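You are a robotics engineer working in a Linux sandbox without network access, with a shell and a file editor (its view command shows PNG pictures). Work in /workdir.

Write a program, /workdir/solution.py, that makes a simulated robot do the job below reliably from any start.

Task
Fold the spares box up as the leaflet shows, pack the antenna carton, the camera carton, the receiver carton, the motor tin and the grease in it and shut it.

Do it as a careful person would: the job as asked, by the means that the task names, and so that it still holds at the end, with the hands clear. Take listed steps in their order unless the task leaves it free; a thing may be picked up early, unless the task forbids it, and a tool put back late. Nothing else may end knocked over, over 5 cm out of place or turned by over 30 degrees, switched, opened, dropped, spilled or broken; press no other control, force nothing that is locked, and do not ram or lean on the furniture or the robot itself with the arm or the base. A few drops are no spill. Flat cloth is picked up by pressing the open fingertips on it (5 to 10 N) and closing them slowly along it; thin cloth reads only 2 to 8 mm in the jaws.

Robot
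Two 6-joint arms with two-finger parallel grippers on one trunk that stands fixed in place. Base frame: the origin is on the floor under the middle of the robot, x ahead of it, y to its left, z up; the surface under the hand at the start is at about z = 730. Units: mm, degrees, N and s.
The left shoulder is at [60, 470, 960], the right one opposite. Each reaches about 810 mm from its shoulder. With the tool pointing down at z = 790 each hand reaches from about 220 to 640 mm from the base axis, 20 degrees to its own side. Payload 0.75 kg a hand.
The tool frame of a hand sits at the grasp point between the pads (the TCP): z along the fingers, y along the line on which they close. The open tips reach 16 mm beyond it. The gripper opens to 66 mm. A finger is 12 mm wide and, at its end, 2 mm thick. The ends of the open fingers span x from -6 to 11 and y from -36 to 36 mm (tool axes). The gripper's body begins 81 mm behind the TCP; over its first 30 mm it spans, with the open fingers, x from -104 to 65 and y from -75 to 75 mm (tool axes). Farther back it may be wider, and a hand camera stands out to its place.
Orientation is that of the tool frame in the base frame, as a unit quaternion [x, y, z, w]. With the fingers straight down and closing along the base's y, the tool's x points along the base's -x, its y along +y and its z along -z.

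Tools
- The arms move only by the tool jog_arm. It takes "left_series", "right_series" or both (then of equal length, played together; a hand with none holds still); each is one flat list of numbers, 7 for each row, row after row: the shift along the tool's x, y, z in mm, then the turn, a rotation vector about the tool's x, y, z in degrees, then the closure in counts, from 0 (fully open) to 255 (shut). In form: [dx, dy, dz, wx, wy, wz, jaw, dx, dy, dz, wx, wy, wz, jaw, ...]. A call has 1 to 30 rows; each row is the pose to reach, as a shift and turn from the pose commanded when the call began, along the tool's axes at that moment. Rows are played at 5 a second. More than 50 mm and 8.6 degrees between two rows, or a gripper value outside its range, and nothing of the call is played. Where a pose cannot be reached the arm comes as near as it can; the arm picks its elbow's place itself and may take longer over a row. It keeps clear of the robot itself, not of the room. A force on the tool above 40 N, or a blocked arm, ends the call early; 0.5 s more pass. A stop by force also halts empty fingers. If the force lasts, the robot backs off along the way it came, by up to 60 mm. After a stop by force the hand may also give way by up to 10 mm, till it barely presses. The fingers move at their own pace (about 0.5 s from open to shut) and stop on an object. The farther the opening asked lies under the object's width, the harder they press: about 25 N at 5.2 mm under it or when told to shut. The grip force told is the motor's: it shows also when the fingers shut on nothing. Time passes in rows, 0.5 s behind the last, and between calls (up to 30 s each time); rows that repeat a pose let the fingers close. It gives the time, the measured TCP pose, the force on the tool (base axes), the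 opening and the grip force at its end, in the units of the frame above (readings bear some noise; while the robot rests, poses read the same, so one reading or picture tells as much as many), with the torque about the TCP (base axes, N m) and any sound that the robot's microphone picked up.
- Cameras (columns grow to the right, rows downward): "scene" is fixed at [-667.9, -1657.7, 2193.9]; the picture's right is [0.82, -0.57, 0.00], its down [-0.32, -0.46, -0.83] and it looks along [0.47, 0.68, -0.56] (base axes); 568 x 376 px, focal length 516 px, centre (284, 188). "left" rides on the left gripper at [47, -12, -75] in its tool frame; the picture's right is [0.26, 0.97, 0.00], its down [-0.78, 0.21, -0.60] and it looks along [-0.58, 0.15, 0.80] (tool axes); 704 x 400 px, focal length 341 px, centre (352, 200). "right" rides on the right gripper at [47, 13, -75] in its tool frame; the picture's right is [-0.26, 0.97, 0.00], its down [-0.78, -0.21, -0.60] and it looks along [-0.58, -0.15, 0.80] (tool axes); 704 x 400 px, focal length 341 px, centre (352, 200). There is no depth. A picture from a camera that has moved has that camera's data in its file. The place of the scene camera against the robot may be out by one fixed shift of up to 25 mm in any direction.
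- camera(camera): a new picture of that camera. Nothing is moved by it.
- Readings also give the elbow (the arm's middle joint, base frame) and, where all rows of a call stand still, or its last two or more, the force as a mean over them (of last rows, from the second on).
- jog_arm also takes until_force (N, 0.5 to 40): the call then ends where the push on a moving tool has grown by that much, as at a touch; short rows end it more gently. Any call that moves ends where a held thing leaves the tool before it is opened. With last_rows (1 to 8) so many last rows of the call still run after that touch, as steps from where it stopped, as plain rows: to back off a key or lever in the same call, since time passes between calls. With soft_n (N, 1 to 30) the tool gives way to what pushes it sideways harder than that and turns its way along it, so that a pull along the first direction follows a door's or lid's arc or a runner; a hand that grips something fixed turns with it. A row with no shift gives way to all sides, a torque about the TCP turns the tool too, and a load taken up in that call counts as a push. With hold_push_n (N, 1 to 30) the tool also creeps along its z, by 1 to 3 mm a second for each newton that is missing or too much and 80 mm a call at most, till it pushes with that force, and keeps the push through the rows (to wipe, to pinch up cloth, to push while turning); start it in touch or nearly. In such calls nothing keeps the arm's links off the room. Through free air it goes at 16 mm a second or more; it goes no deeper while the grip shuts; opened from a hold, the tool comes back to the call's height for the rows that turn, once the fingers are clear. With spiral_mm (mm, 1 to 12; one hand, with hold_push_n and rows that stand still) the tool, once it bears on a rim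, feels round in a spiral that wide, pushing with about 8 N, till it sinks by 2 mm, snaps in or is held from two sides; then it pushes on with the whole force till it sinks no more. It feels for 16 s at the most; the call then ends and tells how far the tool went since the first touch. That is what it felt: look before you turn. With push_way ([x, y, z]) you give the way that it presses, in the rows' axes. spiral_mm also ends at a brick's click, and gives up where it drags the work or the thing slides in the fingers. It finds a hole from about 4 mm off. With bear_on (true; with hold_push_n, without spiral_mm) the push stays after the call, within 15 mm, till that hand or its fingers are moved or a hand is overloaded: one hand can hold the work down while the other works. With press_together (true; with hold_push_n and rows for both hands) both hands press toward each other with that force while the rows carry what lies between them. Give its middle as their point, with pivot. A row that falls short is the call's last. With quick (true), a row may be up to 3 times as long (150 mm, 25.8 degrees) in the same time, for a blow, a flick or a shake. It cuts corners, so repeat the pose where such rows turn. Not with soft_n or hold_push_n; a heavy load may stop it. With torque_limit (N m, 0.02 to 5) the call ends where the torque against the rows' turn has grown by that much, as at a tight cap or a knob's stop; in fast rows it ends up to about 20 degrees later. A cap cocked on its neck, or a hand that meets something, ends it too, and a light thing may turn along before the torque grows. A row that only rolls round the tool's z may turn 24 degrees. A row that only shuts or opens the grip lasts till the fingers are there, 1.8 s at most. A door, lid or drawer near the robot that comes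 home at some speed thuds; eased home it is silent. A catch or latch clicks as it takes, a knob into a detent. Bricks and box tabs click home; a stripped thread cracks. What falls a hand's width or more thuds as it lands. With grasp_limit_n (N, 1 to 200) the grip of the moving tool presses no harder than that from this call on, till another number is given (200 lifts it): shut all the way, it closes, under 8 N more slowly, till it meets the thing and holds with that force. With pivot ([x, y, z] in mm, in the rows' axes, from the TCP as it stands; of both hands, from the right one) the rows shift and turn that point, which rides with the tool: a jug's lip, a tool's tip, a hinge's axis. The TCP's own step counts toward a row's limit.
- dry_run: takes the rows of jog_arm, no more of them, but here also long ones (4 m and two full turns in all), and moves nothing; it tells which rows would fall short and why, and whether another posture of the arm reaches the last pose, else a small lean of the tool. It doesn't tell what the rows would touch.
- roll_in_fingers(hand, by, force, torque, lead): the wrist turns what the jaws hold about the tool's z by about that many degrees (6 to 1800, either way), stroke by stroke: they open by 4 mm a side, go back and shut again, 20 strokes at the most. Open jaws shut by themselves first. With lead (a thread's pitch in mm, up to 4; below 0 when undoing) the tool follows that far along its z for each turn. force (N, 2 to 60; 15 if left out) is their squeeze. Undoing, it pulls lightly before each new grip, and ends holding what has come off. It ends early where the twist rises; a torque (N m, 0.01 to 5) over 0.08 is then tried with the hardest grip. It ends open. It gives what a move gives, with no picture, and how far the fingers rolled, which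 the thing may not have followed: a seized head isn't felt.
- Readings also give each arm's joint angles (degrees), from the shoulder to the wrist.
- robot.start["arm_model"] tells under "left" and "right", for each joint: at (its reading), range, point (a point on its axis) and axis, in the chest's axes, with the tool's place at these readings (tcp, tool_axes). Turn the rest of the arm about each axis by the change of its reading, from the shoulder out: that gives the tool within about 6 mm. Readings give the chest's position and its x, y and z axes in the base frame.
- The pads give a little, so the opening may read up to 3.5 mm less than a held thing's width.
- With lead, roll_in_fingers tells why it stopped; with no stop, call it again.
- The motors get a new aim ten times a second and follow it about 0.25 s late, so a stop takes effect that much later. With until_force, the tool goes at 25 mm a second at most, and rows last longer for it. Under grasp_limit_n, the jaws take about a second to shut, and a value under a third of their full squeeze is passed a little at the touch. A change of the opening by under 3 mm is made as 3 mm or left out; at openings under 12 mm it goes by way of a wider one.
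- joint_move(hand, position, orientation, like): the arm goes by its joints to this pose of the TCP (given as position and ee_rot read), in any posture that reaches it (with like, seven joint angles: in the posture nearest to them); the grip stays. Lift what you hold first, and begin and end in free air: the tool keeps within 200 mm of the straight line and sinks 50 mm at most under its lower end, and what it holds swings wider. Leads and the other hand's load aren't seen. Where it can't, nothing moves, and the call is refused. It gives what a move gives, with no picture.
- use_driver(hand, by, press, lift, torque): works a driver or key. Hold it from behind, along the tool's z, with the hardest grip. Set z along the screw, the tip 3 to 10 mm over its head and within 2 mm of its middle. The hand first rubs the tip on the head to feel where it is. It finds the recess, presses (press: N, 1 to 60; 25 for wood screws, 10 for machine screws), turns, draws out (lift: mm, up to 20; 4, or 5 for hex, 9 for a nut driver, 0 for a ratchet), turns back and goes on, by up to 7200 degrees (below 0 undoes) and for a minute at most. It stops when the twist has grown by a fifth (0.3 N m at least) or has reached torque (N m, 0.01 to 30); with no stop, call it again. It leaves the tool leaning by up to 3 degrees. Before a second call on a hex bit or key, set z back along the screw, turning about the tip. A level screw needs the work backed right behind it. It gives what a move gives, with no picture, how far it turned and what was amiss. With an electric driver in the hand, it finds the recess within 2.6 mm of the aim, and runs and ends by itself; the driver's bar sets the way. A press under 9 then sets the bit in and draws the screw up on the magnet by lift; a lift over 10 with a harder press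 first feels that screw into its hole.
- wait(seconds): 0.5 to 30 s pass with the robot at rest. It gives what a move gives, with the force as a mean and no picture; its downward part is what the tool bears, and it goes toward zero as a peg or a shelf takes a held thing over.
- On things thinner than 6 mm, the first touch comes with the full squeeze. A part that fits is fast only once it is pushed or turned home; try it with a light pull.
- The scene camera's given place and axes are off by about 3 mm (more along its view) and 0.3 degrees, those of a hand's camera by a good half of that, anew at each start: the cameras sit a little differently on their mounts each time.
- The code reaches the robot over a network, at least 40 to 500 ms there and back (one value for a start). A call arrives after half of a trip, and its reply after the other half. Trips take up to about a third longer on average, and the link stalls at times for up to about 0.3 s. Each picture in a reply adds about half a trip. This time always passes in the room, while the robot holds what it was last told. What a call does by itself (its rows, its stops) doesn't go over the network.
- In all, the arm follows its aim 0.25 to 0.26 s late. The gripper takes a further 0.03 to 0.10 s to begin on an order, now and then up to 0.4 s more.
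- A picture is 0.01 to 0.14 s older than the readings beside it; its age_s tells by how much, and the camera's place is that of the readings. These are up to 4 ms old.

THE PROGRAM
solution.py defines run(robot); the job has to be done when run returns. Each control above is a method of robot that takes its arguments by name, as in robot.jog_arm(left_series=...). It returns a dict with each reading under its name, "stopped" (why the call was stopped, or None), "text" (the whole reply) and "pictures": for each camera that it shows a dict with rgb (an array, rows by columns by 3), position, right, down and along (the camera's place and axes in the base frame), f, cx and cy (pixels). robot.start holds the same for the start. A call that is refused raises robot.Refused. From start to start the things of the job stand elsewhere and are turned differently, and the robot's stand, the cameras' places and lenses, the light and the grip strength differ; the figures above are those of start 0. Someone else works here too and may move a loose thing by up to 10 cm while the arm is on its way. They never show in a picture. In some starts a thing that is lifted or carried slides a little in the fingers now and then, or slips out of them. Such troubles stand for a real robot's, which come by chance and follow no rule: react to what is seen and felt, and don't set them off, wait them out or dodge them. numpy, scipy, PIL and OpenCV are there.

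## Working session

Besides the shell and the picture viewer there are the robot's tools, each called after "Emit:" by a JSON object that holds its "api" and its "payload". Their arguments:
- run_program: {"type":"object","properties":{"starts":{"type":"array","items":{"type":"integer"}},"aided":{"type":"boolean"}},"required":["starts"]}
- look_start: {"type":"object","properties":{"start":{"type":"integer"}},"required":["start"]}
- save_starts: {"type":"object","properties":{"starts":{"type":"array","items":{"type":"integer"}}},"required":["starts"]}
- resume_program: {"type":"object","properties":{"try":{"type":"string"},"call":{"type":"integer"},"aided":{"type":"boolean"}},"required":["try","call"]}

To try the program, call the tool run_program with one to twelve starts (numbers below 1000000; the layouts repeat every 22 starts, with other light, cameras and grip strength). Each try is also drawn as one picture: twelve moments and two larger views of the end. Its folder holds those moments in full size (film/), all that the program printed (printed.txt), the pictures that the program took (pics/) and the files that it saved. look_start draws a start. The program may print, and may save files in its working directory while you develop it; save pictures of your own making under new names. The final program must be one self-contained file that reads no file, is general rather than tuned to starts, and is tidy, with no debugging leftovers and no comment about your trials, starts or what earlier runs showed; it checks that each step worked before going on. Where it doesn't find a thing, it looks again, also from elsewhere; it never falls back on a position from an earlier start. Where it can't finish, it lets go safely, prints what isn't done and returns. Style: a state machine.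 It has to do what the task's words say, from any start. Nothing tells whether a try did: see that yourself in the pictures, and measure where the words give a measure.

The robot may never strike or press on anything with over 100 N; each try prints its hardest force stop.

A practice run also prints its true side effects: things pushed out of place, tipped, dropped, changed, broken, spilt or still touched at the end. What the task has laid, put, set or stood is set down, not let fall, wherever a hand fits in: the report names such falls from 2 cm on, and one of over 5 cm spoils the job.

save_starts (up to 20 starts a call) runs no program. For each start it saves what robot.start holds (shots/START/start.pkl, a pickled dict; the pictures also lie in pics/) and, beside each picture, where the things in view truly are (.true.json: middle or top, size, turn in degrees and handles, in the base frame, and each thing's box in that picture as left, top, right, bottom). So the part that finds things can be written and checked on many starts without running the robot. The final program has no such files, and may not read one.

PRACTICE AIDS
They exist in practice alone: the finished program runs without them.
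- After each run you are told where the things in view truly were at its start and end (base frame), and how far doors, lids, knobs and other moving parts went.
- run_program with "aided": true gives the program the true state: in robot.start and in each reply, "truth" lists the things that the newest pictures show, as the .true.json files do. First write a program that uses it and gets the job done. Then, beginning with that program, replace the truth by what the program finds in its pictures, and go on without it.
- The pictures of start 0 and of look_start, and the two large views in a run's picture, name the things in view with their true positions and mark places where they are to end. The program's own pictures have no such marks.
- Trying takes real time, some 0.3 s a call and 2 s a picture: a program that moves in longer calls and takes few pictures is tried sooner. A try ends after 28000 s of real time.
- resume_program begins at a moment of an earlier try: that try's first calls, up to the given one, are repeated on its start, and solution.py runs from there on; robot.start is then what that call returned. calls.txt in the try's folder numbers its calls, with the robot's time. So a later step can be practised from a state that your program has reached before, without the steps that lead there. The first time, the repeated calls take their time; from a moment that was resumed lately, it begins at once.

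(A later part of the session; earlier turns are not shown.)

```bash
cd /workdir && cat src/3_box.py
```

```text
class Cameras:
    """Points the hand cameras and takes their pictures."""

    ATTITUDES = ((15, 0), (15, 15), (30, 0), (30, 15), (0, 0), (0, 15), (-15, 15), (-15, 30), (-30, 30))

    def __init__(self, rig):
        self.rig, self.white = rig, {}
        self.mounts = {name: self.mount(name, rig.robot.start["pictures"][name]) for name in SIGN}

    def mount(self, name, shot):
        axes = Rotation.from_matrix(np.column_stack([shot["right"], shot["down"], shot["along"]]))
        return inverse(self.rig.hands[name].reading) @ frame(shot["position"], axes.as_rotvec(degrees=True))

    def viewpoint(self, name, target, height, yaw=0, attitudes=ATTITUDES):
        """A tool pose, this high over the table, from which the target (x, y) is in the middle of the picture."""
        arm = self.rig.hands[name].arm
        for tilt, lean in attitudes:
            pose = rx(-SIGN[name] * lean) @ rz(SIGN[name] * yaw) @ ry(tilt) @ DOWN
            along, eye = (pose @ self.mounts[name])[:3, 2:].T
            pose[:3, 3] = (*target[:2], TABLE) - eye + along * (height + eye[2]) / along[2]
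            lowest = apply(pose, np.vstack(HAND_SOLIDS + finger_solids(66)))[:, 2].min()
            if pose[0, 3] > 180 and lowest > TABLE + 50 and arm.room([pose, raised(pose, -25)]) > 10:
                return pose
        return None

    def take(self, name):
        shot = self.rig.call("camera", camera=name)["pictures"][name]
        hand, other = self.rig.hands[name], self.rig.hands[OTHER[name]]
        self.mounts[name] = self.mount(name, shot)
        blockers = [apply(hand.pose, solid) for solid in finger_solids(hand.gap)]
        blockers += [apply(other.pose, solid) for solid in finger_solids(other.gap) + HAND_SOLIDS]
        blockers.append(block((0, STAND_FRONT), (-560, 560), (STAND_BOTTOM, STAND_TOP)))
        lens = shot["f"], np.array([shot["cx"], shot["cy"]]) - 0.5, shot["rgb"].shape[:2]
        picture = Picture(hand.arm.camera(hand.joints, self.mounts[name]), lens, blockers, shot["rgb"], self.white.get(name))
        self.white[name] = picture.white
        return picture

    def look(self, name, target, height=190, yaw=0, attitudes=ATTITUDES):
        """A picture of a place on the table; None if the hand cannot get it into view."""
        pose = self.viewpoint(name, target, height, yaw, attitudes)
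        if pose is None:
            return None
        self.rig.play({name: self.rig.route(name, Way(pose, 66), 130)}, step=35, turn=8, dwell=1, free=True)
        return self.take(name)


# ------------------------------------------------------------------------------------------------ folding the box

SIDES_PLACE, HEM_PLACE = on_table(315, 0, 0), on_table(330, -62, 90)
WINGS_PLACE, PACKING_PLACE = on_table(470, 0, 180), on_table(330, -28, 90)
HEM = ("front wall", "wall top", "inner wall")
LID = ("back wall", "lid", "flap")


def over_panels(*panels, behind=0.0):
    """The point (y, z) reached from a crease along panels given as (fold, length), and so far behind the last."""
    angles = np.cumsum([fold for fold, _ in panels])
    along = sum(length * ray(angle) for angle, (_, length) in zip(angles, panels))
    return (0, CARD / 2) + along - behind * ray(angles[-1] + 90)


class Box:
    """What is known of the box, and the ways to measure, move and hold it."""

    # Where a hand looks from to calibrate its arm: u of the target, height, yaw, tilt and lean.
    POSTURES = ((40, 280, 0, 15, 0), (130, 110, 0, -15, 30), (190, 100, -40, 0, 0), (-50, 110, -120, 0, 30),
                (-50, 110, 0, 30, 45), (60, 110, 160, 15, 45), (-50, 140, 160, 30, -10),
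                (90, 150, -90, 15, 15), (120, 150, 110, 15, 30), (60, 170, 30, 30, 20))
    SURE, LIKELY = 0.94, 0.85

    def __init__(self, rig, cameras):
        self.rig, self.cameras = rig, cameras
        self.pose, self.folds = None, dict.fromkeys(list(MODEL.panels)[1:], 0.0)
        self.guesses, self.moved, self.picture = [], (), None
        self.watch, self.hold = ("left", 40, 0), None

    def find(self):
        """The flat card's rough pose, from the first place where a camera sees enough of it."""
        for name, target in (("left", (420, 90)), ("right", (420, 40)), ("left", (420, 260)), ("right", (420, -180))):
            self.rig.rest(OTHER[name])
            picture = self.cameras.look(name, target, 300)
            pose = search(picture, self.folds, range(-180, 180, 8))
            fit = align(picture, pose, self.folds, [], UNCALIBRATED)
            if fit.found > 100 and fit.share > 0.6:
                return on_table(*fit.pose[:2, 3], yaw_of(fit.pose))
        raise Trouble("the flat box is not to be seen")

    def calibrate(self):
        """Measures the flat card from several postures of each arm, and fits the arms' errors to that."""
        arms = {name: hand.arm for name, hand in self.rig.hands.items()}
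        pose, sightings = self.find(), []
        for name, hand in self.rig.hands.items():
            self.rig.rest(OTHER[name])
            earlier = len(sightings)
            for u, height, yaw, tilt, lean in self.POSTURES:
                if len(sightings) == earlier + 7:
                    break
                attitudes = [(tilt - less, lean + more) for less, more in product((0, 12, 24), (0, 12, 24))]
                picture = self.cameras.look(name, apply(pose, (u, 0, 0)), height, yaw, attitudes)
                if picture is None:
                    continue
                fit = align(picture, pose, self.folds, [], UNCALIBRATED, (40, 24, 12, 6, 3, 3))
                if fit.share < 0.85:
                    guess = search(picture, self.folds, yaw_of(pose) + np.arange(-16, 17, 8))
                    fit = max(fit, align(picture, guess, self.folds, [], UNCALIBRATED), key=lambda each: each.found)
                if fit.found > 50 and fit.share > 0.7:
                    sightings.append(Sighting(name, hand.joints, self.cameras.mounts[name],
                                              inverse(picture.camera) @ fit.pose, fit.information))
                    pose, misfit = calibrate(arms, sightings, pose)
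                    if misfit > 150:
                        raise Trouble("the box did not lie still")
            if len(sightings) < earlier + 5:
                raise Trouble(f"the {name} camera saw too little of the box")
        self.pose = pose

    def expect(self, *outcomes, certain=False):
        """Notes how the creases may stand next, likeliest first. Unless certain, they may also differ or stay as they are."""
        self.guesses = [{**self.folds, **outcome} for outcome in outcomes] + [self.folds] * (not certain)
        self.moved = () if certain else sorted({name for outcome in outcomes for name in outcome})

    def inspect(self):
        """Measures the box's pose and creases, if anything has touched it; searches if it is not where it was."""
        if not self.guesses:
            return
        name, u, v = self.watch
        place, results = self.pose, []
        for height, yaw, part in ((190, 0, 1), (260, -20, 0.5), (330, 15, 0), (220, 0, 0.6)):
            picture = self.cameras.look(name, apply(place, (u * part, v * part, 0)), height, yaw)
            if picture is None:
                continue
            result = measure(picture, place, self.guesses, self.moved)
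            for angles in self.guesses:
                if result.trust < self.SURE:
                    pose = search(picture, angles, yaw_of(place) + np.arange(-96, 97, 8))
                    creases = [crease for crease in angles if angles[crease] or crease in self.moved]
                    result = max(result, measure(picture, pose, [angles], creases), key=lambda each: each.trust)
            results.append(result)
            if result.trust > self.SURE and apart(result.pose, place)[0] < 45:
                break
            place = result.pose if result.trust > self.LIKELY else place
        else:
            results.sort(key=lambda each: each.trust)
        if not results or results[-1].trust < self.LIKELY:
            raise Trouble("the box does not look as it should")
        _, self.pose, self.folds, self.picture = results[-1]
        self.guesses, self.moved = [], ()

    def bench(self, name, u, v):
        """A hand's bench at a point of the box, with the box's axes that come nearest to the robot's."""
        return Bench(self.rig, name, self.pose @ at(u, v, 0) @ rz(-90 * round(yaw_of(self.pose) / 90)))

    def is_at(self, place, slack=1):
        shift, turn = apart(self.pose, place)
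        return shift < 9 * slack and turn < 4 * slack

    def let_go(self):
        if self.hold:
            self.hold = None
            self.guesses = self.guesses or [self.folds]
        self.rig.rest(*sorted(SIGN, key=lambda name: -self.rig.hands[name].pose[2, 3]))

    def bring(self, place):
        for _ in range(4):
            if self.is_at(place):
                return
            self.let_go()
            self.expect()
            walls = [name for name in SIGN if self.folds[name + " side"] > 70]
            if walls:
                self.carry(place, walls)
            else:
                self.drag(place)
            self.rig.rest(OTHER[self.watch[0]])
            self.inspect()
        if not self.is_at(place, 2):
            raise Trouble("the box cannot be moved to its place")

    def drag(self, place):
        """Slides the flat card with the fingertips of both hands."""
        poses, paths = glide(self.pose, place), {}
        for name, hand in self.rig.hands.items():
            choices = [[at(*apply(pose, (u, v * SIGN[name], CARD))) @ rx(-SIGN[name] * lean) @ DOWN @ FINGERTIPS
                        for pose in poses] for (u, v), lean in product(((0, 108), (45, 75), (-35, 75)), (10, 20, 30, 38))]
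            paths[name] = max(choices, key=lambda path, arm=hand.arm: min(arm.room(path), 14))
        for name, path in paths.items():
            self.rig.go(name, Way(raised(path[0], 10), 0), exact=False)
        self.rig.play({name: [Way(path[0], 0)] for name, path in paths.items()}, step=4)
        pulls = {}
        for name, path in paths.items():
            self.rig.press(name, [Way(path[0], 0, (0, 0, -force)) for force in (3, 6, 9)], 12)
            down, along = self.rig.hands[name].aim.force, (path[-1] - path[0])[:3, 3]
            pull = down + 3 * along / (np.linalg.norm(along) + 3)
            pulls[name] = [Way(pose, 0, pull) for pose in path] + [Way(path[-1], 0, down)]
        self.rig.play(pulls, step=10)
        self.rig.play({name: [Way(hand.pose, 0), Way(raised(hand.pose, 12), 0), Way(raised(hand.pose, 60), 0)]
                       for name, hand in self.rig.hands.items()}, step=12)
        self.pose = place

    def carry(self, place, walls):
        """Takes the box by one of its standing sides and slides it."""
        poses = glide(self.pose, place)
        choices = [(name, [pose @ at(0, SIDE_V * SIGN[wall], 28) @ rz(turn) @ DOWN @ FINGERTIPS for pose in poses])
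                   for name in SIGN for wall in walls for turn in (0, 180)]
        name, path = max(choices, key=lambda choice: self.rig.hands[choice[0]].arm.room(choice[1]))
        self.rig.go(name, Way(raised(path[0], 30), 36), clear=100)
        self.rig.play({name: [Way(path[0], 36)] + [Way(path[0], 0)] * 4}, step=10)
        if self.rig.hands[name].gap > 1.0:
            self.pose = place
            self.rig.play({name: [Way(pose, 0) for pose in path[1:]]}, step=15, turn=6)
        end = self.rig.hands[name].aim.pose
        self.rig.play({name: [Way(end, 30), Way(end, 30), Way(raised(end, 60), 30)]}, step=12)

    def prepare(self, place, worker, watch, hold):
        """Has the box at its place, held by the other hand at (u, v, lean, force) and measured by the worker's camera."""
        self.watch = worker, *watch
        if self.hold == (worker, hold) and self.is_at(place, 2.5) and self.rig.hands[worker].sent_is_known:
            return
        self.bring(place)
        self.let_go()
        u, v, lean, force = hold
        bench = self.bench(OTHER[worker], u, v)
        self.hold = worker, hold
        self.expect()
        bench.go(bench.tips((0, 13), lean, 0))
        bench.play(bench.tips((0, CARD), lean, 0), bench.tips((0, CARD), lean, 0, (0, 7 - force)), step=4)
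        bench.press([bench.tips((0, CARD), lean, 0, (0, -force - more)) for more in (-3.5, 0, 3.5)], force + 6)
        self.inspect()
        if apart(self.bench(OTHER[worker], u, v).pose, bench.pose)[0] > 12 or not self.is_at(place, 2.5):
            raise Trouble("the box has moved")


class Folder:
    """The folds. Card springs back, so each crease is taken well past the angle at which it is to stay."""

    def __init__(self, rig, box):
        self.rig, self.box = rig, box

    def pry(self, bench, reach, gap, lean, push, lift):
        """Slowly raises a flat panel by the friction of a finger pushed against its edge. Tells whether it came along."""
        holder = self.rig.hands[OTHER[bench.hand.name]]
        held, top = holder.aim, 42

        def push_on(keys, step):
            ways = [bench.outer(point, lean + more, gap, force) for point, more, force in keys]
            braces = [Way(held.pose, held.gap, held.force - np.multiply(way.force, (0.6, 0.6, 0))) for way in ways]
            self.rig.play({bench.hand.name: ways, holder.name: braces}, step=step)

        start = -reach - 9
        bench.go(bench.outer((start, 50), lean, gap), bench.outer((start, 6), lean, gap))
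        bench.press([bench.outer((start, z), lean, gap) for z in (2.5, 0.5, -1.5, -3, -4.5)], 9)
        bench.pose = raised(bench.pose, np.clip(bench.outer_place()[1], -3, 2.5))
        bench.hand.aim = bench.outer((start, 0), lean, gap)
        push_on([((start + 3, 0), 0, (0, -2)), *(((-reach, 0), 0, (force, -3)) for force in (2, 4, 7, push))], 3)
        edge = bench.outer_place()[0]
        bench.hand.aim = bench.outer((edge, 0), lean, gap, (push, -3))
        crease = np.array([edge + reach, 0])
        under = crease[0] > 10
        if not under:
            push_on([(crease + reach * ray(a), a / 4, lift * min(a / 20, 1) * ray(a + 90)
                      - push * np.interp(a, (25, 45), (1, 0.7)) * ray(a))
                     for a in top * np.linspace(0, 1, 14 + reach // 3) ** 1.25], 5)
        end, lean = bench.outer_place(), lean + (0 if under else top / 4)
        bench.hand.settle()
        push_on([(point, 0, (0, 0)) for point in (end, end + (-8, 2), (start - 6, end[1] + 2))], 8)
        return under or np.linalg.norm(end - crease - reach * ray(top)) < 6 + reach / 30

    def sweep(self, bench, reach, radii, top, force, leans, gaps):
        """Pushes a raised panel over from behind; the distance from its crease, the lean and the opening change on the way."""
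        def way(angle, share=1):
            radius = np.interp(angle, (0, 30, 70, 140, 156), (reach - 2, reach - 9, radii[0], *radii))
            gap = np.interp(angle, (100, 150), gaps)
            push = share * force * np.interp(angle, (10, 90, 180), (0, 0.8, 1.3)) * ray(angle + 90)
            y, z = over_panels((angle, radius), behind=1.5 if gap else 3.5)
            return bench.outer((y, max(z, 4)), np.interp(angle, (30, 110), leans), gap, push)

        free = min(top, 144)
        bench.go(bench.outer((-reach - 14, 22), leans[0], gaps[0]), bench.outer((-reach - 9, 4), leans[0], gaps[0]), clear=0)
        bench.play(*(way(angle) for angle in (*range(2, free, 6), free)), step=5, dwell=2)
        bench.press([way(angle) for angle in range(free + 4, top + 1, 4)], 25)
        clear = [bench.outer((-0.9 * reach, z), leans[1], gaps[0]) for z in (0.8 * reach, reach + 30)]
        bench.play(*(way(angle, 0) for angle in np.arange(min(top - 10, 150), top / 2, -12)), *clear, step=8)

    def side(self, name):
        box = self.box
        box.prepare(SIDES_PLACE, name, (20, 50 * SIGN[name]), (0, -30 * SIGN[name], 27, 15))
        bench, side = box.bench(name, 0, SIDE_V * SIGN[name]), name + " side"
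        box.expect({side: 86, name + " front ear": -38, name + " back ear": -38}, {side: 30})
        if box.folds[side] > 55 or self.pry(bench, 46, 66, 10, 14, 4.5):
            self.sweep(bench, 46, (33, 36), 172, 4, (30, 26), (66, 14))

    def ear(self, name, which):
        """Pinches an ear of a standing side from above and turns it inward."""
        box, end = self.box, 1 if which == "back" else -1
        box.prepare(SIDES_PLACE, name, (20, 50 * SIGN[name]), (0, -30 * SIGN[name], 27, 15))
        bench, ear = box.bench(name, end * EAR_U, SIDE_V * SIGN[name]), f"{name} {which} ear"
        side, start, top, rest = box.folds[name + " side"], box.folds[ear], 156, 85

        def pinch(angle, gap=0, height=27, side=84):
            place = at(0, 0, CARD / 2) @ rx(90 - side) @ rz(end * angle) @ at(end * 34, 0, height)
            return bench.way(place @ rz(90 - end * 90) @ DOWN @ FINGERTIPS, gap)

        box.expect({ear: 80})
        bench.go(pinch(start, 36, 75, side), pinch(start, 36, 52, side))
        bench.play(pinch(start, 36, 27, side), *[pinch(start, 0, 27, side)] * 4, step=10)
        if bench.hand.gap < 1:
            rest = start
        else:
            bench.play(*(pinch(angle) for angle in (*np.arange(start, top, 8), top)), turn=8, dwell=1)
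            bench.play(*(pinch(angle) for angle in np.linspace(top, rest, 10)), turn=8)
        bench.play(*[pinch(rest, 20, 27, side)] * 3, pinch(rest, 20, 80, side), step=12)

    def flatten_back_ear(self, name):
        """Squeezes a back ear against its side, so that it stays clear of the rising back wall. Tells if it was caught."""
        box = self.box
        box.prepare(SIDES_PLACE, name, (20, 50 * SIGN[name]), (0, -30 * SIGN[name], 27, 15))
        bench = box.bench(name, EAR_U, SIDE_V * SIGN[name])

        def finger(x, y, gap=66, height=24, lean=10):
            return bench.way(at(x, y, height) @ rx(lean) @ rz(180) @ DOWN @ FINGERTIPS @ at(0, gap / 2, 0), gap)

        box.expect({name + " back ear": 95})
        bench.go(finger(32, 24, height=80), finger(32, 24, height=52))
        bench.play(finger(30, 24), *(finger(*-38 * ray(angle) * (1, -1)) for angle in (55, 75, 95, 115, 135)),
                   finger(-28, 20, 40), finger(-28, 10, 16, lean=7), *[finger(-28, 4.5, 0, lean=4)] * 4, step=12)
        caught = bench.hand.gap > 3.5
        bench.play(*[finger(-28, 20, 30)] * 2, finger(-28, 20, 30, 85), step=12)
        return caught

    def hem_bench(self, held_at=30):
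        self.box.prepare(HEM_PLACE, "right", (-60, 0), (held_at, 0, 38, 17))
        return self.box.bench("right", -FRONT_U, 0)

    def raise_front(self):
        bench, front = self.hem_bench(), HEM[0]
        self.box.expect({front: 41}, {front: 12})
        if self.box.folds[front] > 15 or self.pry(bench, 97, 66, 10, 9, 3):
            self.sweep(bench, 97, (70, 70), 88, 2.5, (30, 22), (40, 40))

    def crease_wall_top(self):
        """Pinches the front panel just beyond the front wall and bends it there."""
        bench, start = self.hem_bench(), self.box.folds[HEM[0]]

        def pinch(front, top, gap=0, along=1):
            return bench.tips(over_panels((front, WALL), (top, along)), 90 - front - top, gap)

        self.box.expect(dict(zip(HEM, (30, 40, 0))))
        bench.go(pinch(start, 0, 30, 85), pinch(start, 0, 30, 62))
        bench.play(pinch(start, 0, 30), *[pinch(start, 0)] * 4, step=10)
        if bench.hand.gap < 1:
            return bench.play(*[pinch(start, 0, 30)] * 2, pinch(start, 0, 30, 85), step=12)
        bench.play(*(pinch(*angles) for angles in tween([(start, 0), (14, 92)], 12)))
        return bench.play(pinch(31, 45), *[pinch(31, 45, 20)] * 2, pinch(31, 45, 20, 75))

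    def roll_hem(self, bench):
        """Stands the front wall up and rolls the inner wall over the ears, till its tabs drag on the base."""
        def roll(front, top, inner, along, lean, gap, push, down, behind=2.5):
            point = over_panels((front, WALL), (top, WALL_TOP), (inner, along), behind=behind)
            return bench.inner(point, lean, gap, (push, -down))

        def shove(front, lean, behind=1.5):
            return bench.outer(over_panels((front, 38), behind=behind), lean, 46)

        start = [self.box.folds[name] for name in HEM]
        keys = [(*start, 26, 15, 54, 0, 0), (82, 55, 3, 26, 15, 54, 3, 0), (84, 75, 10, 26, 15, 54, 2, 5),
                (86, 80, 25, 27, 12, 52, 1, 8), (88, 82, 45, 30, 8, 46, 0, 6), (89, 85, 60, 35, 2, 36, 0, 3)]
        self.box.expect(dict(zip(HEM, (50, 53, 45))), dict(zip(HEM, (45, 50, 10))))
        if start[2] < 30:
            bench.go(roll(*keys[0], 28).raised(60), roll(*keys[0], 28))
            bench.play(*(roll(*key) for key in tween(keys[:2], 5) + tween(keys[1:], 2)[1:]), step=8)
        else:
            bench.go(shove(start[0], 45, 25).raised(60), shove(start[0], 45, 25))
            bench.play(*(shove(*key) for key in tween([(start[0], 45), (88, 25)], 5)),
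                       *(roll(*key) for key in ((88, 60, 55, 30, 12, 42, 0, 0), *keys[-2:])), step=8)

    def lock_hem(self):
        """Squeezes the hem shut and presses its tabs into their slots. Tells whether they clicked."""
        bench = self.hem_bench(48)

        def clamp(y, z, lean, gap, down=0):
            return bench.inner((y, z), lean, gap, (0, -down))

        self.roll_hem(bench)
        self.box.expect(dict(zip(HEM, (90, 90, 89))), dict(zip(HEM, (50, 53, 52))), certain=True)
        self.rig.heard = ""
        for _ in range(2):
            # Rocking the hand one way lifts the tabs over the base, rocking it back sets them into the slots.
            bench.insist(clamp(27, 8, -4, 30), clamp(27, 7, -7, 30), step=4, grasp_limit_n=200)
            squeeze = ((22, -7, 22), (16, -5, 14), (10, -3, 6), (6, -1, 0), (6, 1, 0), (5, -1, 0), (5, -4, 0))
            for y, lean, gap in squeeze:
                bench.insist(clamp(y, 7, lean, gap, 2), dwell=1)
            bench.insist(clamp(5, 7, -2, 0), dwell=3, grasp_limit_n=9)
            bench.insist(*[clamp(5, 7, -2, 0, 18)] * 3, clamp(5, 7, -2, 0))
            if "click" in self.rig.heard:
                break
        bench.play(*[clamp(16, 8, 2, 24)] * 2, clamp(16, 62, 2, 24), step=8, grasp_limit_n=200)
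        bench.play(*[clamp(7, 62, 0, 0)] * 2, clamp(7, 53, 0, 0), step=5)
        bench.play(clamp(7, 49, 0, 0), *[clamp(7, 49, 0, 0, 18)] * 2, clamp(7, 50, 0, 0), clamp(7, 70, 0, 0), step=5)
        return "click" in self.rig.heard

    def flap(self):
        box = self.box
        box.prepare(HEM_PLACE, "left", (275, 0), (172, 0, 41, 17))
        bench = box.bench("left", FLAP_U, 0)
        box.expect({"flap": 62}, {"flap": 20})
        if self.pry(bench, 37, 24, 13, 15, 6):
            self.sweep(bench, 37, (26.5, 26.5), 125, 7, (33, 45), (0, 0))

    def wing(self, side):
        box, name = self.box, side if abs(yaw_of(WINGS_PLACE)) < 90 else OTHER[side]
        box.prepare(WINGS_PLACE, name, (140, 45 * SIGN[side]), (170, -8 * SIGN[side], 34, 18))
        bench, wing = box.bench(name, WING_U, WING_V * SIGN[side]), side + " wing"
        box.expect({wing: 92}, {wing: 25})
        if box.folds[wing] > 55 or self.pry(bench, 39, 30, 13, 14, 5):
            self.sweep(bench, 38, (26.5, 27.5), 172, 5, (30, 28), (50, 14))

    def back_the_box(self):
        """Sets the right fingertips on the front wall's upper edge, so that the box cannot slide away from its lid."""
        box = self.box
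        if box.hold == "front" and box.is_at(PACKING_PLACE, 2.5):
            return
        box.bring(PACKING_PLACE)
        box.let_go()
        box.inspect()
        box.let_go()
        stop, box.hold = box.bench("right", -FRONT_U - CARD / 2, 0), "front"
        stop.go(stop.tips((-20, 90), 52, 8), stop.tips((-5, 54), 52, 8))
        stop.play(stop.tips((2.5, 45), 52, 8), stop.tips((2.5, 45), 52, 8, (1, -5)), step=4)
        stop.press([stop.tips((2.5, 45), 52, 8, (1, -force)) for force in (9, 13)], 18)

    def crease_back(self, bench):
        """Pulls the lid up by its flap, which bends the back wall's crease and leaves room for a finger."""
        flap = self.box.folds["flap"]

        def pinch(back, gap=0, along=13, bend=0, pull=0):
            point = over_panels((back, FLAP_U - BACK_U), (flap - bend, along))
            return bench.tips(point, 90 - back - flap + bend, gap, pull * (ray(back) + ray(back + 90) / 2))

        bench.go(pinch(0, 34, 75), pinch(0, 34, 45))
        bench.play(pinch(0, 34), *[pinch(0)] * 4, step=10)
        rest = 24 * (bench.hand.gap > 1)
        if rest:
            bench.play(*(pinch(56 * share, bend=7 * share, pull=4) for share in np.linspace(0, 1, 13)[1:]), step=15)
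            bench.play(*(pinch(back) for back in np.linspace(46, rest, 4)), step=15)
        bench.play(*[pinch(rest, 24)] * 2, pinch(rest, 24, 60), step=15)

    def raise_back(self):
        self.back_the_box()
        self.box.watch = "left", 110, 0
        self.box.expect({"back wall": 22, "lid": 2})
        self.crease_back(self.box.bench("left", BACK_U, 0))

    def shut(self):
        """The left hand stands the back wall up and swings the lid over while the right hand tucks the flap in."""
        box = self.box
        self.back_the_box()
        bench, front = box.bench("left", BACK_U, 0), box.bench("right", BACK_U, 0)
        back_wall, lid_length = LID_U - BACK_U, FLAP_U - LID_U

        def lift(back, lid, lean, force=0, along=98, gap=0, behind=2):
            point = over_panels((back, back_wall), (lid, along + 16), behind=behind) - 16 * ray(max(back + lid, 113 - lean))
            return bench.inner(point, lean, gap, force * ray(back + lid + 90))

        def clamp(lid, force, push):
            upper = over_panels((90, back_wall), (lid, 52), behind=2)
            span = upper - (-2.5, 32)
            return bench.inner(upper, np.degrees(np.arctan2(span[1], span[0])), np.linalg.norm(span) - 2,
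                               force * ray(lid + 180) + (push, 0))

        def tuck(lid, flap, force=0, behind=2):
            point = over_panels((90, back_wall), (lid, lid_length), (flap, 22), behind=behind)
            return front.outer(point * (-1, 1), 45, 0, force * ray(180 + lid + flap) * (-1, 1))

        box.watch = "left", 20, 0
        box.expect(*(dict(zip(LID, folds)) for folds in ((89, 91, 88), (45, 40, 65), (45, 15, 65), (88, 70, 65), (88, 83, 15))))
        bench.go(bench.tips((-200, 120), 40, 0), bench.tips((-182, 26), 52, 0), lift(14, 0, 52, behind=12), clear=130)
        keys = [(20, 2, 52, 0, 98, 0), (45, 10, 52, 1, 98, 0), (70, 12, 52, 1.5, 98, 0), (84, 14, 52, 2, 80, 30),
                (86, 22, 54, 3, 52, 64), (90, 45, 53, 4, 52, 64)]
        bench.play(*(lift(*key) for key in tween(keys, 3)[1:]), *(clamp(lid, 5, 4) for lid in (50, 55, 60, 64)), step=10)
        self.rig.play({"right": [front.hand.aim.slack(), front.outer((-142, 50), 50, 8), front.outer((-154, 75), 45, 0),
                                 tuck(64, 62, 0, 10)],
                       "left": [clamp(64, 5, 1)]}, step=10)
        self.rig.play({"right": [tuck(64, 62), tuck(64, 85, 3), tuck(64, 110, 6), tuck(70, 108, 6), tuck(77, 102, 6)],
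                       "left": [clamp(64, 5, 1), clamp(64, 5, 4), clamp(64, 5, 8), clamp(70, 5, 8), clamp(77, 6, 8)]}, step=6)
        self.rig.play({"right": [tuck(77, 90), tuck(77, 90, 0, 20)], "left": [clamp(77, 7, 4), clamp(77, 7, 3)]}, step=6)
        bench.play(clamp(84, 7, 3), clamp(90, 7, 3), step=6, dwell=2)
        bench.hand.settle()
        pose = bench.hand.pose
        bench.play(bench.hand.aim, *(Way(at(0, y, z) @ pose, 66) for y, z in ((12, 12), (60, 70))), step=8)
        box.let_go()
```

```bash
cd /workdir && cat src/4_job.py
```

```text
# ------------------------------------------------------------------------------------------- handling the spares

def in_work_area(points, box):
    """Which table points the card or the hands will sweep while the box is moved and folded."""
    flat = np.vstack(MODEL.solids(np.eye(4), {}))
    swept = np.vstack([apply(pose, flat)[:, :2] for pose in glide(box, SIDES_PLACE, 2)])
    hull = cv2.convexHull(swept.astype(np.float32))
    dragged = np.array([cv2.pointPolygonTest(hull, (float(x), float(y)), True) > -15 for x, y in points[:, :2]])
    x, y = points[:, :2].T
    return dragged | ((x < 470) & (y > -255) & (y < 300)) | ((np.hypot(x - 322, y + 15) < 300) & (y > -190))


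class Stock:
    """Where the spares are, and the ways to move them."""

    SURVEY = ((450, 150), (450, 380), (560, 260), (330, 260), (540, 40), (360, 40))
    MAP_CENTRE, MAP_HALF, MAP_CELL = np.array([450.0, 0.0]), 140, 4.0
    HOVER = at(25, 0, -80)

    def __init__(self, rig, cameras, box):
        self.rig, self.cameras, self.box = rig, cameras, box
        self.places, self.bare = {}, None
        self.in_hand, self.astray = None, None
        self.set_in, self.tries, self.misses = set(), Counter(), 0

    def spot(self, picture, spare):
        """A spare's pose in a picture, whether it stands on the table, on the card or on another spare."""
        floor = self.places[spare][2, 3] - TABLE if spare in self.places else 0
        if floor > 10:
            return find_spare(picture, spare, floor)
        pose = find_spare(picture, spare)
        if pose is not None and (np.abs(self.in_box(pose[:3, 3])[:2] - (75, 0)) < (145, SIDE_V)).all():
            return find_spare(picture, spare, CARD)
        return pose

    def survey(self):
        """Looks the table over for the spares and for bare places."""
        pictures, views = [], {}
        for name in sorted(SIGN, key=lambda name: abs(self.rig.hands[name].pose[1, 3])):
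            self.rig.rest(OTHER[name])
            for x, y in self.SURVEY[:2]:
                pictures.append(self.cameras.look(name, (x, y * SIGN[name]), 280))
        for picture, spare in product(pictures, SPARES):
            pose = self.spot(picture, spare)
            if pose is not None:
                views.setdefault(spare, []).append((np.linalg.norm((pose - picture.camera)[:3, 3]), pose))
        self.places = {spare: min(found, key=lambda view: view[0])[1] for spare, found in views.items()}
        self.bare = bare_table(pictures, self.MAP_CENTRE, self.MAP_HALF, self.MAP_CELL)
        for spare in SPARES:
            if spare not in self.places:
                self.locate(spare)

    def peer(self, spare, name, target, height):
        """Looks for a spare from as straight above a place as the hand can."""
        self.rig.rest(OTHER[name])
        picture = self.cameras.look(name, target, height, attitudes=((33, 0), (33, 12), (25, 0), (25, 15), *Cameras.ATTITUDES))
        return None if picture is None else self.spot(picture, spare)

    def locate(self, spare):
        """Finds a spare where it was last, in the box or anywhere on the table, and measures it from close by."""
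        aside = 35 * min(self.misses, 1) * ray(137 * self.misses)
        looks = [(spare.hand, self.box.pose[:2, 3] + aside, 220)]
        looks += [(name, aside + (x, y * SIGN[name]), 240) for name in (spare.hand, OTHER[spare.hand]) for x, y in self.SURVEY[::-1]]
        if spare in self.places:
            last = self.places[spare][:2, 3]
            self.places[spare] = on_table(*last)
            looks = [(spare.hand, last + aside, 150), (spare.hand, last + (40, 0), 260), *looks]
        for name, target, height in looks:
            pose = self.peer(spare, name, target, height)
            if pose is not None:
                closer = self.peer(spare, name, pose[:2, 3], 150) if np.linalg.norm(pose[:2, 3] - target) > 25 else None
                self.places[spare] = pose if closer is None else closer
                if spare is self.astray and self.cover(spare) > 0.3:
                    self.places[spare] = raised(self.places[spare], 15)
                return
        self.misses += 1
        raise Trouble(f"the {spare.name} is not to be seen")

    def in_box(self, points):
        return apply(inverse(self.box.pose), points)

    def outline(self, spare, scale=1.0):
        return apply(self.places[spare], spare.solid() * scale)

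    def others(self, spare):
        return [self.outline(other) for other in self.places if other is not spare]

    def cover(self, spare, scale=1.0):
        """The largest share of a spare's outline, at this scale, that another spare has in common with it."""
        outline = self.outline(spare, scale)
        return max((common_area(outline, other) for other in self.others(spare)), default=0) / (np.prod(spare.size[:2]) * scale ** 2)

    def is_in_the_way(self, spare):
        shoulder = self.rig.hands[spare.hand].arm.shoulder
        far = np.linalg.norm((self.places[spare][:3, 3] - shoulder)[:2]) > 560
        return far or in_work_area(self.outline(spare), self.box.pose).any()

    def slot(self, spare):
        """A spare's place in the box; it follows the spares between which it has to fit."""
        u, v, yaw = spare.slot
        shifts = [self.in_box(self.places[each][:3, 3])[1] - each.slot[1] for each in spare.between if each in self.set_in]
        return self.box.pose @ at(u, v + np.clip(sum(shifts) / 2, -5, 5), CARD) @ rz(yaw)

    def is_packed(self, spare):
        """Whether a spare was set near enough to its slot to leave room for the others and for the wings and flap."""
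        step = step_between(self.slot(spare), self.places[spare])
        u, v, _ = self.in_box(self.outline(spare)).T
        last = all(self.tries[each] for each in SPARES)
        slack = 3 if last else 1 + max(self.tries[spare] - 1, 0) / 2
        return (spare in self.set_in and np.linalg.norm(step[:2]) < 5 * slack and u.min() > -47 and u.max() < 57
                and np.abs(v).max() < 77 and (spare.round or abs((step[5] + 90) % 180 - 90) < 6 * slack))

    def free_spots(self, spare):
        """Bare places outside the work area, the handiest first."""
        steps = np.arange(-self.MAP_HALF, self.MAP_HALF + 1) * self.MAP_CELL
        points = np.stack(np.meshgrid(*(self.MAP_CENTRE[:, None] + steps), indexing="ij"), -1)[::2, ::2].reshape(-1, 2)
        room = cv2.distanceTransform(self.bare, cv2.DIST_L2, 5)[::2, ::2].ravel() * self.MAP_CELL
        radius = np.hypot(*spare.size[:2]) / 2
        for other in SPARES:
            if other is not spare and other in self.places:
                gap = np.linalg.norm(points - self.places[other][:2, 3], axis=1) - np.hypot(*other.size[:2]) / 2
                room = np.minimum(room, gap)
        reach = np.linalg.norm(points - self.rig.hands[spare.hand].arm.shoulder[:2], axis=1)
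        usable = (room > radius + 8) & (reach < 550) & (points[:, 0] > 330) & (np.abs(points[:, 1]) < 470)
        points, cost = points[usable], (0.05 * reach + np.maximum(radius + 24 - room, 0) * 4)[usable]
        for angle in range(0, 360, 45):
            outside = ~in_work_area(points + (radius + 8) * ray(angle), self.box.pose) if len(points) else []
            points, cost = points[outside], cost[outside]
        return points[np.argsort(cost)]

    def obstacles(self, spare):
        """The other spares and the standing panels of card that are close to a spare."""
        walls = [solid for solid in MODEL.solids(self.box.pose, self.box.folds) if solid[:, 2].max() > TABLE + 20]
        return [solid for solid in self.others(spare) + walls if common_area(solid, self.outline(spare, 3))]

    def plan(self, spare, goal, exact):
        """Tool poses that take a spare to a goal, and its width between the jaws. An exact goal also fixes its yaw."""
        arm, start = self.rig.hands[spare.hand].arm, self.places[spare]
        length, width, height = spare.size
        turns = (0, 180) if exact or spare.round or length > 58 else (0, 180, 90, 270)
        pitches = (0, 10, -10, 18, -18, 28, -28, 38, -38)[:5 if exact else 9]
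        options = product(pitches, (0,) if exact else (0, 10, -10, 20, -20, 26, -26), turns,
                          range(0, 360, 15) if spare.round else (0, 180), (0,) if exact else (0, 30, -30, 60, -60, 90, -90))
        heights = (55, 44) if self.box.folds[HEM[0]] > 45 else (38, 38)
        choices = []
        for pitch, roll, turn, spin, twist in options:
            source = start @ rz(spin)
            target = goal if exact else on_table(*goal[:2, 3], yaw_of(source) + twist)
            yaws = [(yaw_of(pose) + turn + 180) % 360 - 180 for pose in (source, target)]
            cost = abs(pitch) + 3 * abs(roll) + 20 * (turn % 180 > 0) + 0.1 * abs(yaws[0] - yaws[1]) + 0.05 * np.abs(yaws).sum()
            choices.append((cost, len(choices), source, target, pitch, roll, turn))
        for obstacles, (_, _, source, target, pitch, roll, turn) in product((self.obstacles(spare), []), sorted(choices)):
            across = length if turn % 180 else width
            depth = max(height - 11, 2 + (across / 2 + 8) * abs(np.sin(np.radians(roll))))
            grasp = at(spare.grip * exact, 0, depth) @ rz(turn) @ rx(roll) @ ry(pitch) @ DOWN @ FINGERTIPS
            fingers = [apply(source @ grasp, block((-10, 17), side * (across / 2 + np.array([4, 16])), (16,))) for side in (1, -1)]
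            if any(common_area(*pair) for pair in product(fingers, obstacles)) or arm.room([source @ grasp]) < 4:
                continue
            carried = [raised(pose, np.interp(apart(pose, self.box.pose)[0], (180, 250), heights)) for pose in glide(source, target, 8)]
            path = [pose @ grasp for pose in (source, *carried, target)]
            if arm.room(path) > 4 and arm.room([path[0] @ self.HOVER]) > 2:
                return path, across
        raise Trouble(f"the {spare.name} cannot be reached")

    def approach(self, spare, goal, exact):
        """Brings the hand over a spare and looks at it there, till it is where it was thought to be."""
        self.rig.rest(OTHER[spare.hand])
        path, across = self.plan(spare, goal, exact)
        for _ in range(4):
            before = path[0]
            self.rig.go(spare.hand, Way(before @ self.HOVER, 66), clear=100, exact=False)
            pose = self.spot(self.cameras.take(spare.hand), spare)
            if pose is None:
                self.locate(spare)
            else:
                self.places[spare] = pose
            path, across = self.plan(spare, goal, exact)
            if apart(path[0], before)[0] < (5 if pose is None else 25):
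                break
        return path, across

    def check_grip(self, spare, across):
        if not across - 8 < self.rig.hands[spare.hand].gap < across + 6:
            raise Trouble(f"the {spare.name} is not well in the fingers")

    def move(self, spare, goal, exact):
        name, hand = spare.hand, self.rig.hands[spare.hand]
        path, across = self.approach(spare, goal, exact)
        opening, shut = min(across + (9 if spare in self.set_in else 16), 66), across - 12
        self.rig.go(name, Way(raised(path[0], 52), opening), clear=60, exact=False)
        self.astray = spare
        self.set_in.discard(spare)
        self.rig.lower(name, Way(path[0], opening), 34, 19)
        if hand.pose[2, 3] > path[0][2, 3] + 3.5:
            self.rig.play({name: [Way(path[0], opening, (0, 0, -4))]})
        if hand.pose[2, 3] > path[0][2, 3] + 6:
            raise Trouble(f"the fingers did not get down beside the {spare.name}")
        self.in_hand = spare, across, path[0]
        self.rig.play({name: [Way(path[0], shut)]}, dwell=3)
        self.check_grip(spare, across)
        off_centre = at(*step_between(path[0], hand.pose)[:3] * (1, 0, 1))
        path = [pose @ off_centre for pose in path]
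        self.rig.play({name: [Way(path[1], shut)]}, step=12)
        self.check_grip(spare, across)
        self.rig.play({name: [Way(pose, shut) for pose in path[2:-1]]}, step=22, turn=8, free=True)
        self.check_grip(spare, across)
        self.rig.lower(name, Way(raised(path[-1], -0.5), shut), *((40, 27) if exact else (20,)))
        self.check_grip(spare, across)
        if hand.pose[2, 3] > path[-1][2, 3] + (6 if exact else 14):
            raise Trouble(f"the {spare.name} came down on something")
        self.in_hand, self.places[spare] = None, goal
        self.rig.play({name: [Way(path[-1], across + 6)] * 3 + [Way(raised(path[-1], 70), across + 6)]}, step=10)

    def put_back(self):
        """Sets a spare that is still in the fingers down where it came from; one that has slipped out lies below them."""
        spare, across, source = self.in_hand
        hand = self.rig.hands[spare.hand]
        if hand.gap < across - 8:
            self.places[spare] = on_table(*hand.pose[:2, 3])
        elif apart(hand.pose, source)[0] > 8:
            self.rig.go(spare.hand, Way(raised(source, 15), across - 12), clear=70)
            self.rig.press(spare.hand, [Way(raised(source, z), across - 12) for z in (10, 5, 0)], 12)
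        self.in_hand = None
        self.rig.play({spare.hand: [Way(hand.pose, min(across + 9, 66))] * 3}, free=True)

    def park(self, spare):
        spots = self.free_spots(spare)
        if not len(spots):
            raise Trouble(f"there is no room for the {spare.name}")
        cell = np.round((spots[0] - self.MAP_CENTRE) / self.MAP_CELL).astype(int) + self.MAP_HALF
        self.bare[tuple(cell)] = 0
        self.move(spare, on_table(*spots[0]), exact=False)
        self.locate(spare)
        self.astray = None

    def pack(self, spare):
        self.box.watch = spare.hand, 10, 0
        self.box.expect()
        self.move(spare, self.slot(spare), exact=True)
        self.astray = None
        self.set_in.add(spare)
        self.tries[spare] += 1

    def retrieve(self):
        """Finds the spare whose move was cut short, and takes it away from any other that it may lie or lean on."""
        self.locate(self.astray)
        if self.cover(self.astray, 1.25) > 0:
            self.park(self.astray)
        self.astray = None

    def review(self):
        """Measures the spares that are in or at the box, in the newest picture of it or else one by one."""
        for spare in SPARES:
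            if apart(self.places[spare], self.box.pose)[0] < 170:
                pose = self.spot(self.box.picture, spare)
                if pose is None:
                    self.locate(spare)
                else:
                    self.places[spare] = pose


# ------------------------------------------------------------------------------------------------------- the job

class State(Enum):
    CALIBRATE = "find the flat box"
    CLEAR = "make room for folding"
    SIDES = "fold the sides up"
    EARS = "fold the ears in"
    HEM = "fold and lock the front wall"
    FLAP = "crease the lid's flap"
    WINGS = "crease the lid's wings"
    PACK = "pack the spares"
    SHUT = "shut the lid"
    DONE = "done"


class Job:
    """The state machine. A visit to a state checks what has been reached, then does one action or moves on."""

    VISITS, TROUBLES = 24, 7

    def __init__(self, robot):
        self.rig = Rig(robot)
        self.cameras = Cameras(self.rig)
        self.box = Box(self.rig, self.cameras)
        self.folder = Folder(self.rig, self.box)
        self.stock = Stock(self.rig, self.cameras, self.box)
        self.state, self.visits, self.troubles, self.felt = State.CALIBRATE, Counter(), Counter(), set()

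    def calibrate(self):
        for name, hand in self.rig.hands.items():
            hand.arm.errors = Arm.PERFECT
            self.rig.swing(name, at(330, 300 * SIGN[name], 1000) @ DOWN)
        self.box.calibrate()
        return State.CLEAR

    def clear(self):
        stock = self.stock
        if stock.bare is None or len(stock.places) < len(SPARES):
            stock.survey()
        if stock.astray:
            stock.retrieve()
        in_the_way = [spare for spare in SPARES if stock.is_in_the_way(spare)]
        if not in_the_way:
            self.box.expect()
            self.rig.rest("right")
            return State.SIDES
        stock.park(max(in_the_way, key=lambda spare: (spare.hand, spare.size[0])))
        return State.CLEAR

    def sides(self):
        self.box.inspect()
        for name in ("right", "left"):
            if self.box.folds[name + " side"] < 76:
                self.folder.side(name)
                return State.SIDES
        return State.EARS

    def ears(self):
        self.box.inspect()
        for name in ("left", "right"):
            if self.box.folds[name + " back ear"] < 55:
                self.folder.ear(name, "back")
            elif name + " back ear" not in self.felt:
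                if self.folder.flatten_back_ear(name):
                    self.felt.add(name + " back ear")
            elif self.box.folds[name + " front ear"] < 55:
                self.folder.ear(name, "front")
            else:
                continue
            return State.EARS
        return State.HEM

    def hem(self):
        self.box.inspect()
        front, top, inner = (self.box.folds[name] for name in HEM)
        if "tabs" in self.felt and front > 80:
            return State.FLAP
        if top + inner > 25:
            if self.folder.lock_hem():
                self.felt.add("tabs")
        elif front > 30:
            self.folder.crease_wall_top()
        else:
            self.folder.raise_front()
        return State.HEM

    def flap(self):
        self.box.inspect()
        if self.box.folds["flap"] > 48:
            return State.WINGS
        self.folder.flap()
        return State.FLAP

    def wings(self):
        self.box.inspect()
        for side in SIGN:
            if self.box.folds[side + " wing"] < 84:
                self.folder.wing(side)
                return State.WINGS
        return State.PACK

    def pack(self):
        box, stock = self.box, self.stock
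        if box.hold or not box.is_at(PACKING_PLACE, 2.5):
            box.let_go()
            box.watch = "left", 30, 0
            box.bring(PACKING_PLACE)
        box.inspect()
        if stock.astray:
            box.expect()
            stock.retrieve()
            return State.PACK
        stock.review()
        for spare in SPARES:
            if not stock.is_packed(spare):
                stock.pack(spare)
                return State.PACK
        return State.SHUT

    def shut(self):
        self.box.inspect()
        back, lid, flap = (self.box.folds[name] for name in LID)
        if back > 82 and back + lid > 176 and flap > 60:
            return State.DONE
        if back < 12:
            self.folder.raise_back()
        else:
            self.folder.shut()
        return State.SHUT

    def let_go(self):
        """Sets down what is carried, opens the fingers and draws both hands back."""
        if self.stock.in_hand:
            self.stock.put_back()
        for name, hand in self.rig.hands.items():
            hand.settle()
            if hand.pose[2, 3] < TABLE + 130:
                gap = max(hand.gap, 20) if hand.gap > 1 else 0
                self.rig.play({name: [Way(hand.pose, gap)] * 3 + [Way(hand.pose @ at(0, 0, -45), gap)]},
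                              step=12, grasp_limit_n=200)
        self.box.let_go()

    def step(self):
        """One visit to the present state."""
        self.visits[self.state] += 1
        try:
            self.state = getattr(self, self.state.name.lower())()
        except Trouble as trouble:
            print(f"Trouble while trying to {self.state.value}: {trouble}")
            self.troubles[self.state] += 1
            self.recover()

    def recover(self):
        for _ in range(3):
            try:
                return self.let_go()
            except Trouble as trouble:
                print(f"Trouble while letting go: {trouble}")
        return None

    def run(self):
        while self.state is not State.DONE:
            if self.visits[self.state] >= self.VISITS or self.troubles[self.state] >= self.TROUBLES:
                states = list(State)
                print("Not done: " + "; ".join(state.value for state in states[states.index(self.state):-1]))
                break
            self.step()
        else:
            print("The box is folded, packed and shut.")
        self.recover()


def run(robot):
    Job(robot).run()
```

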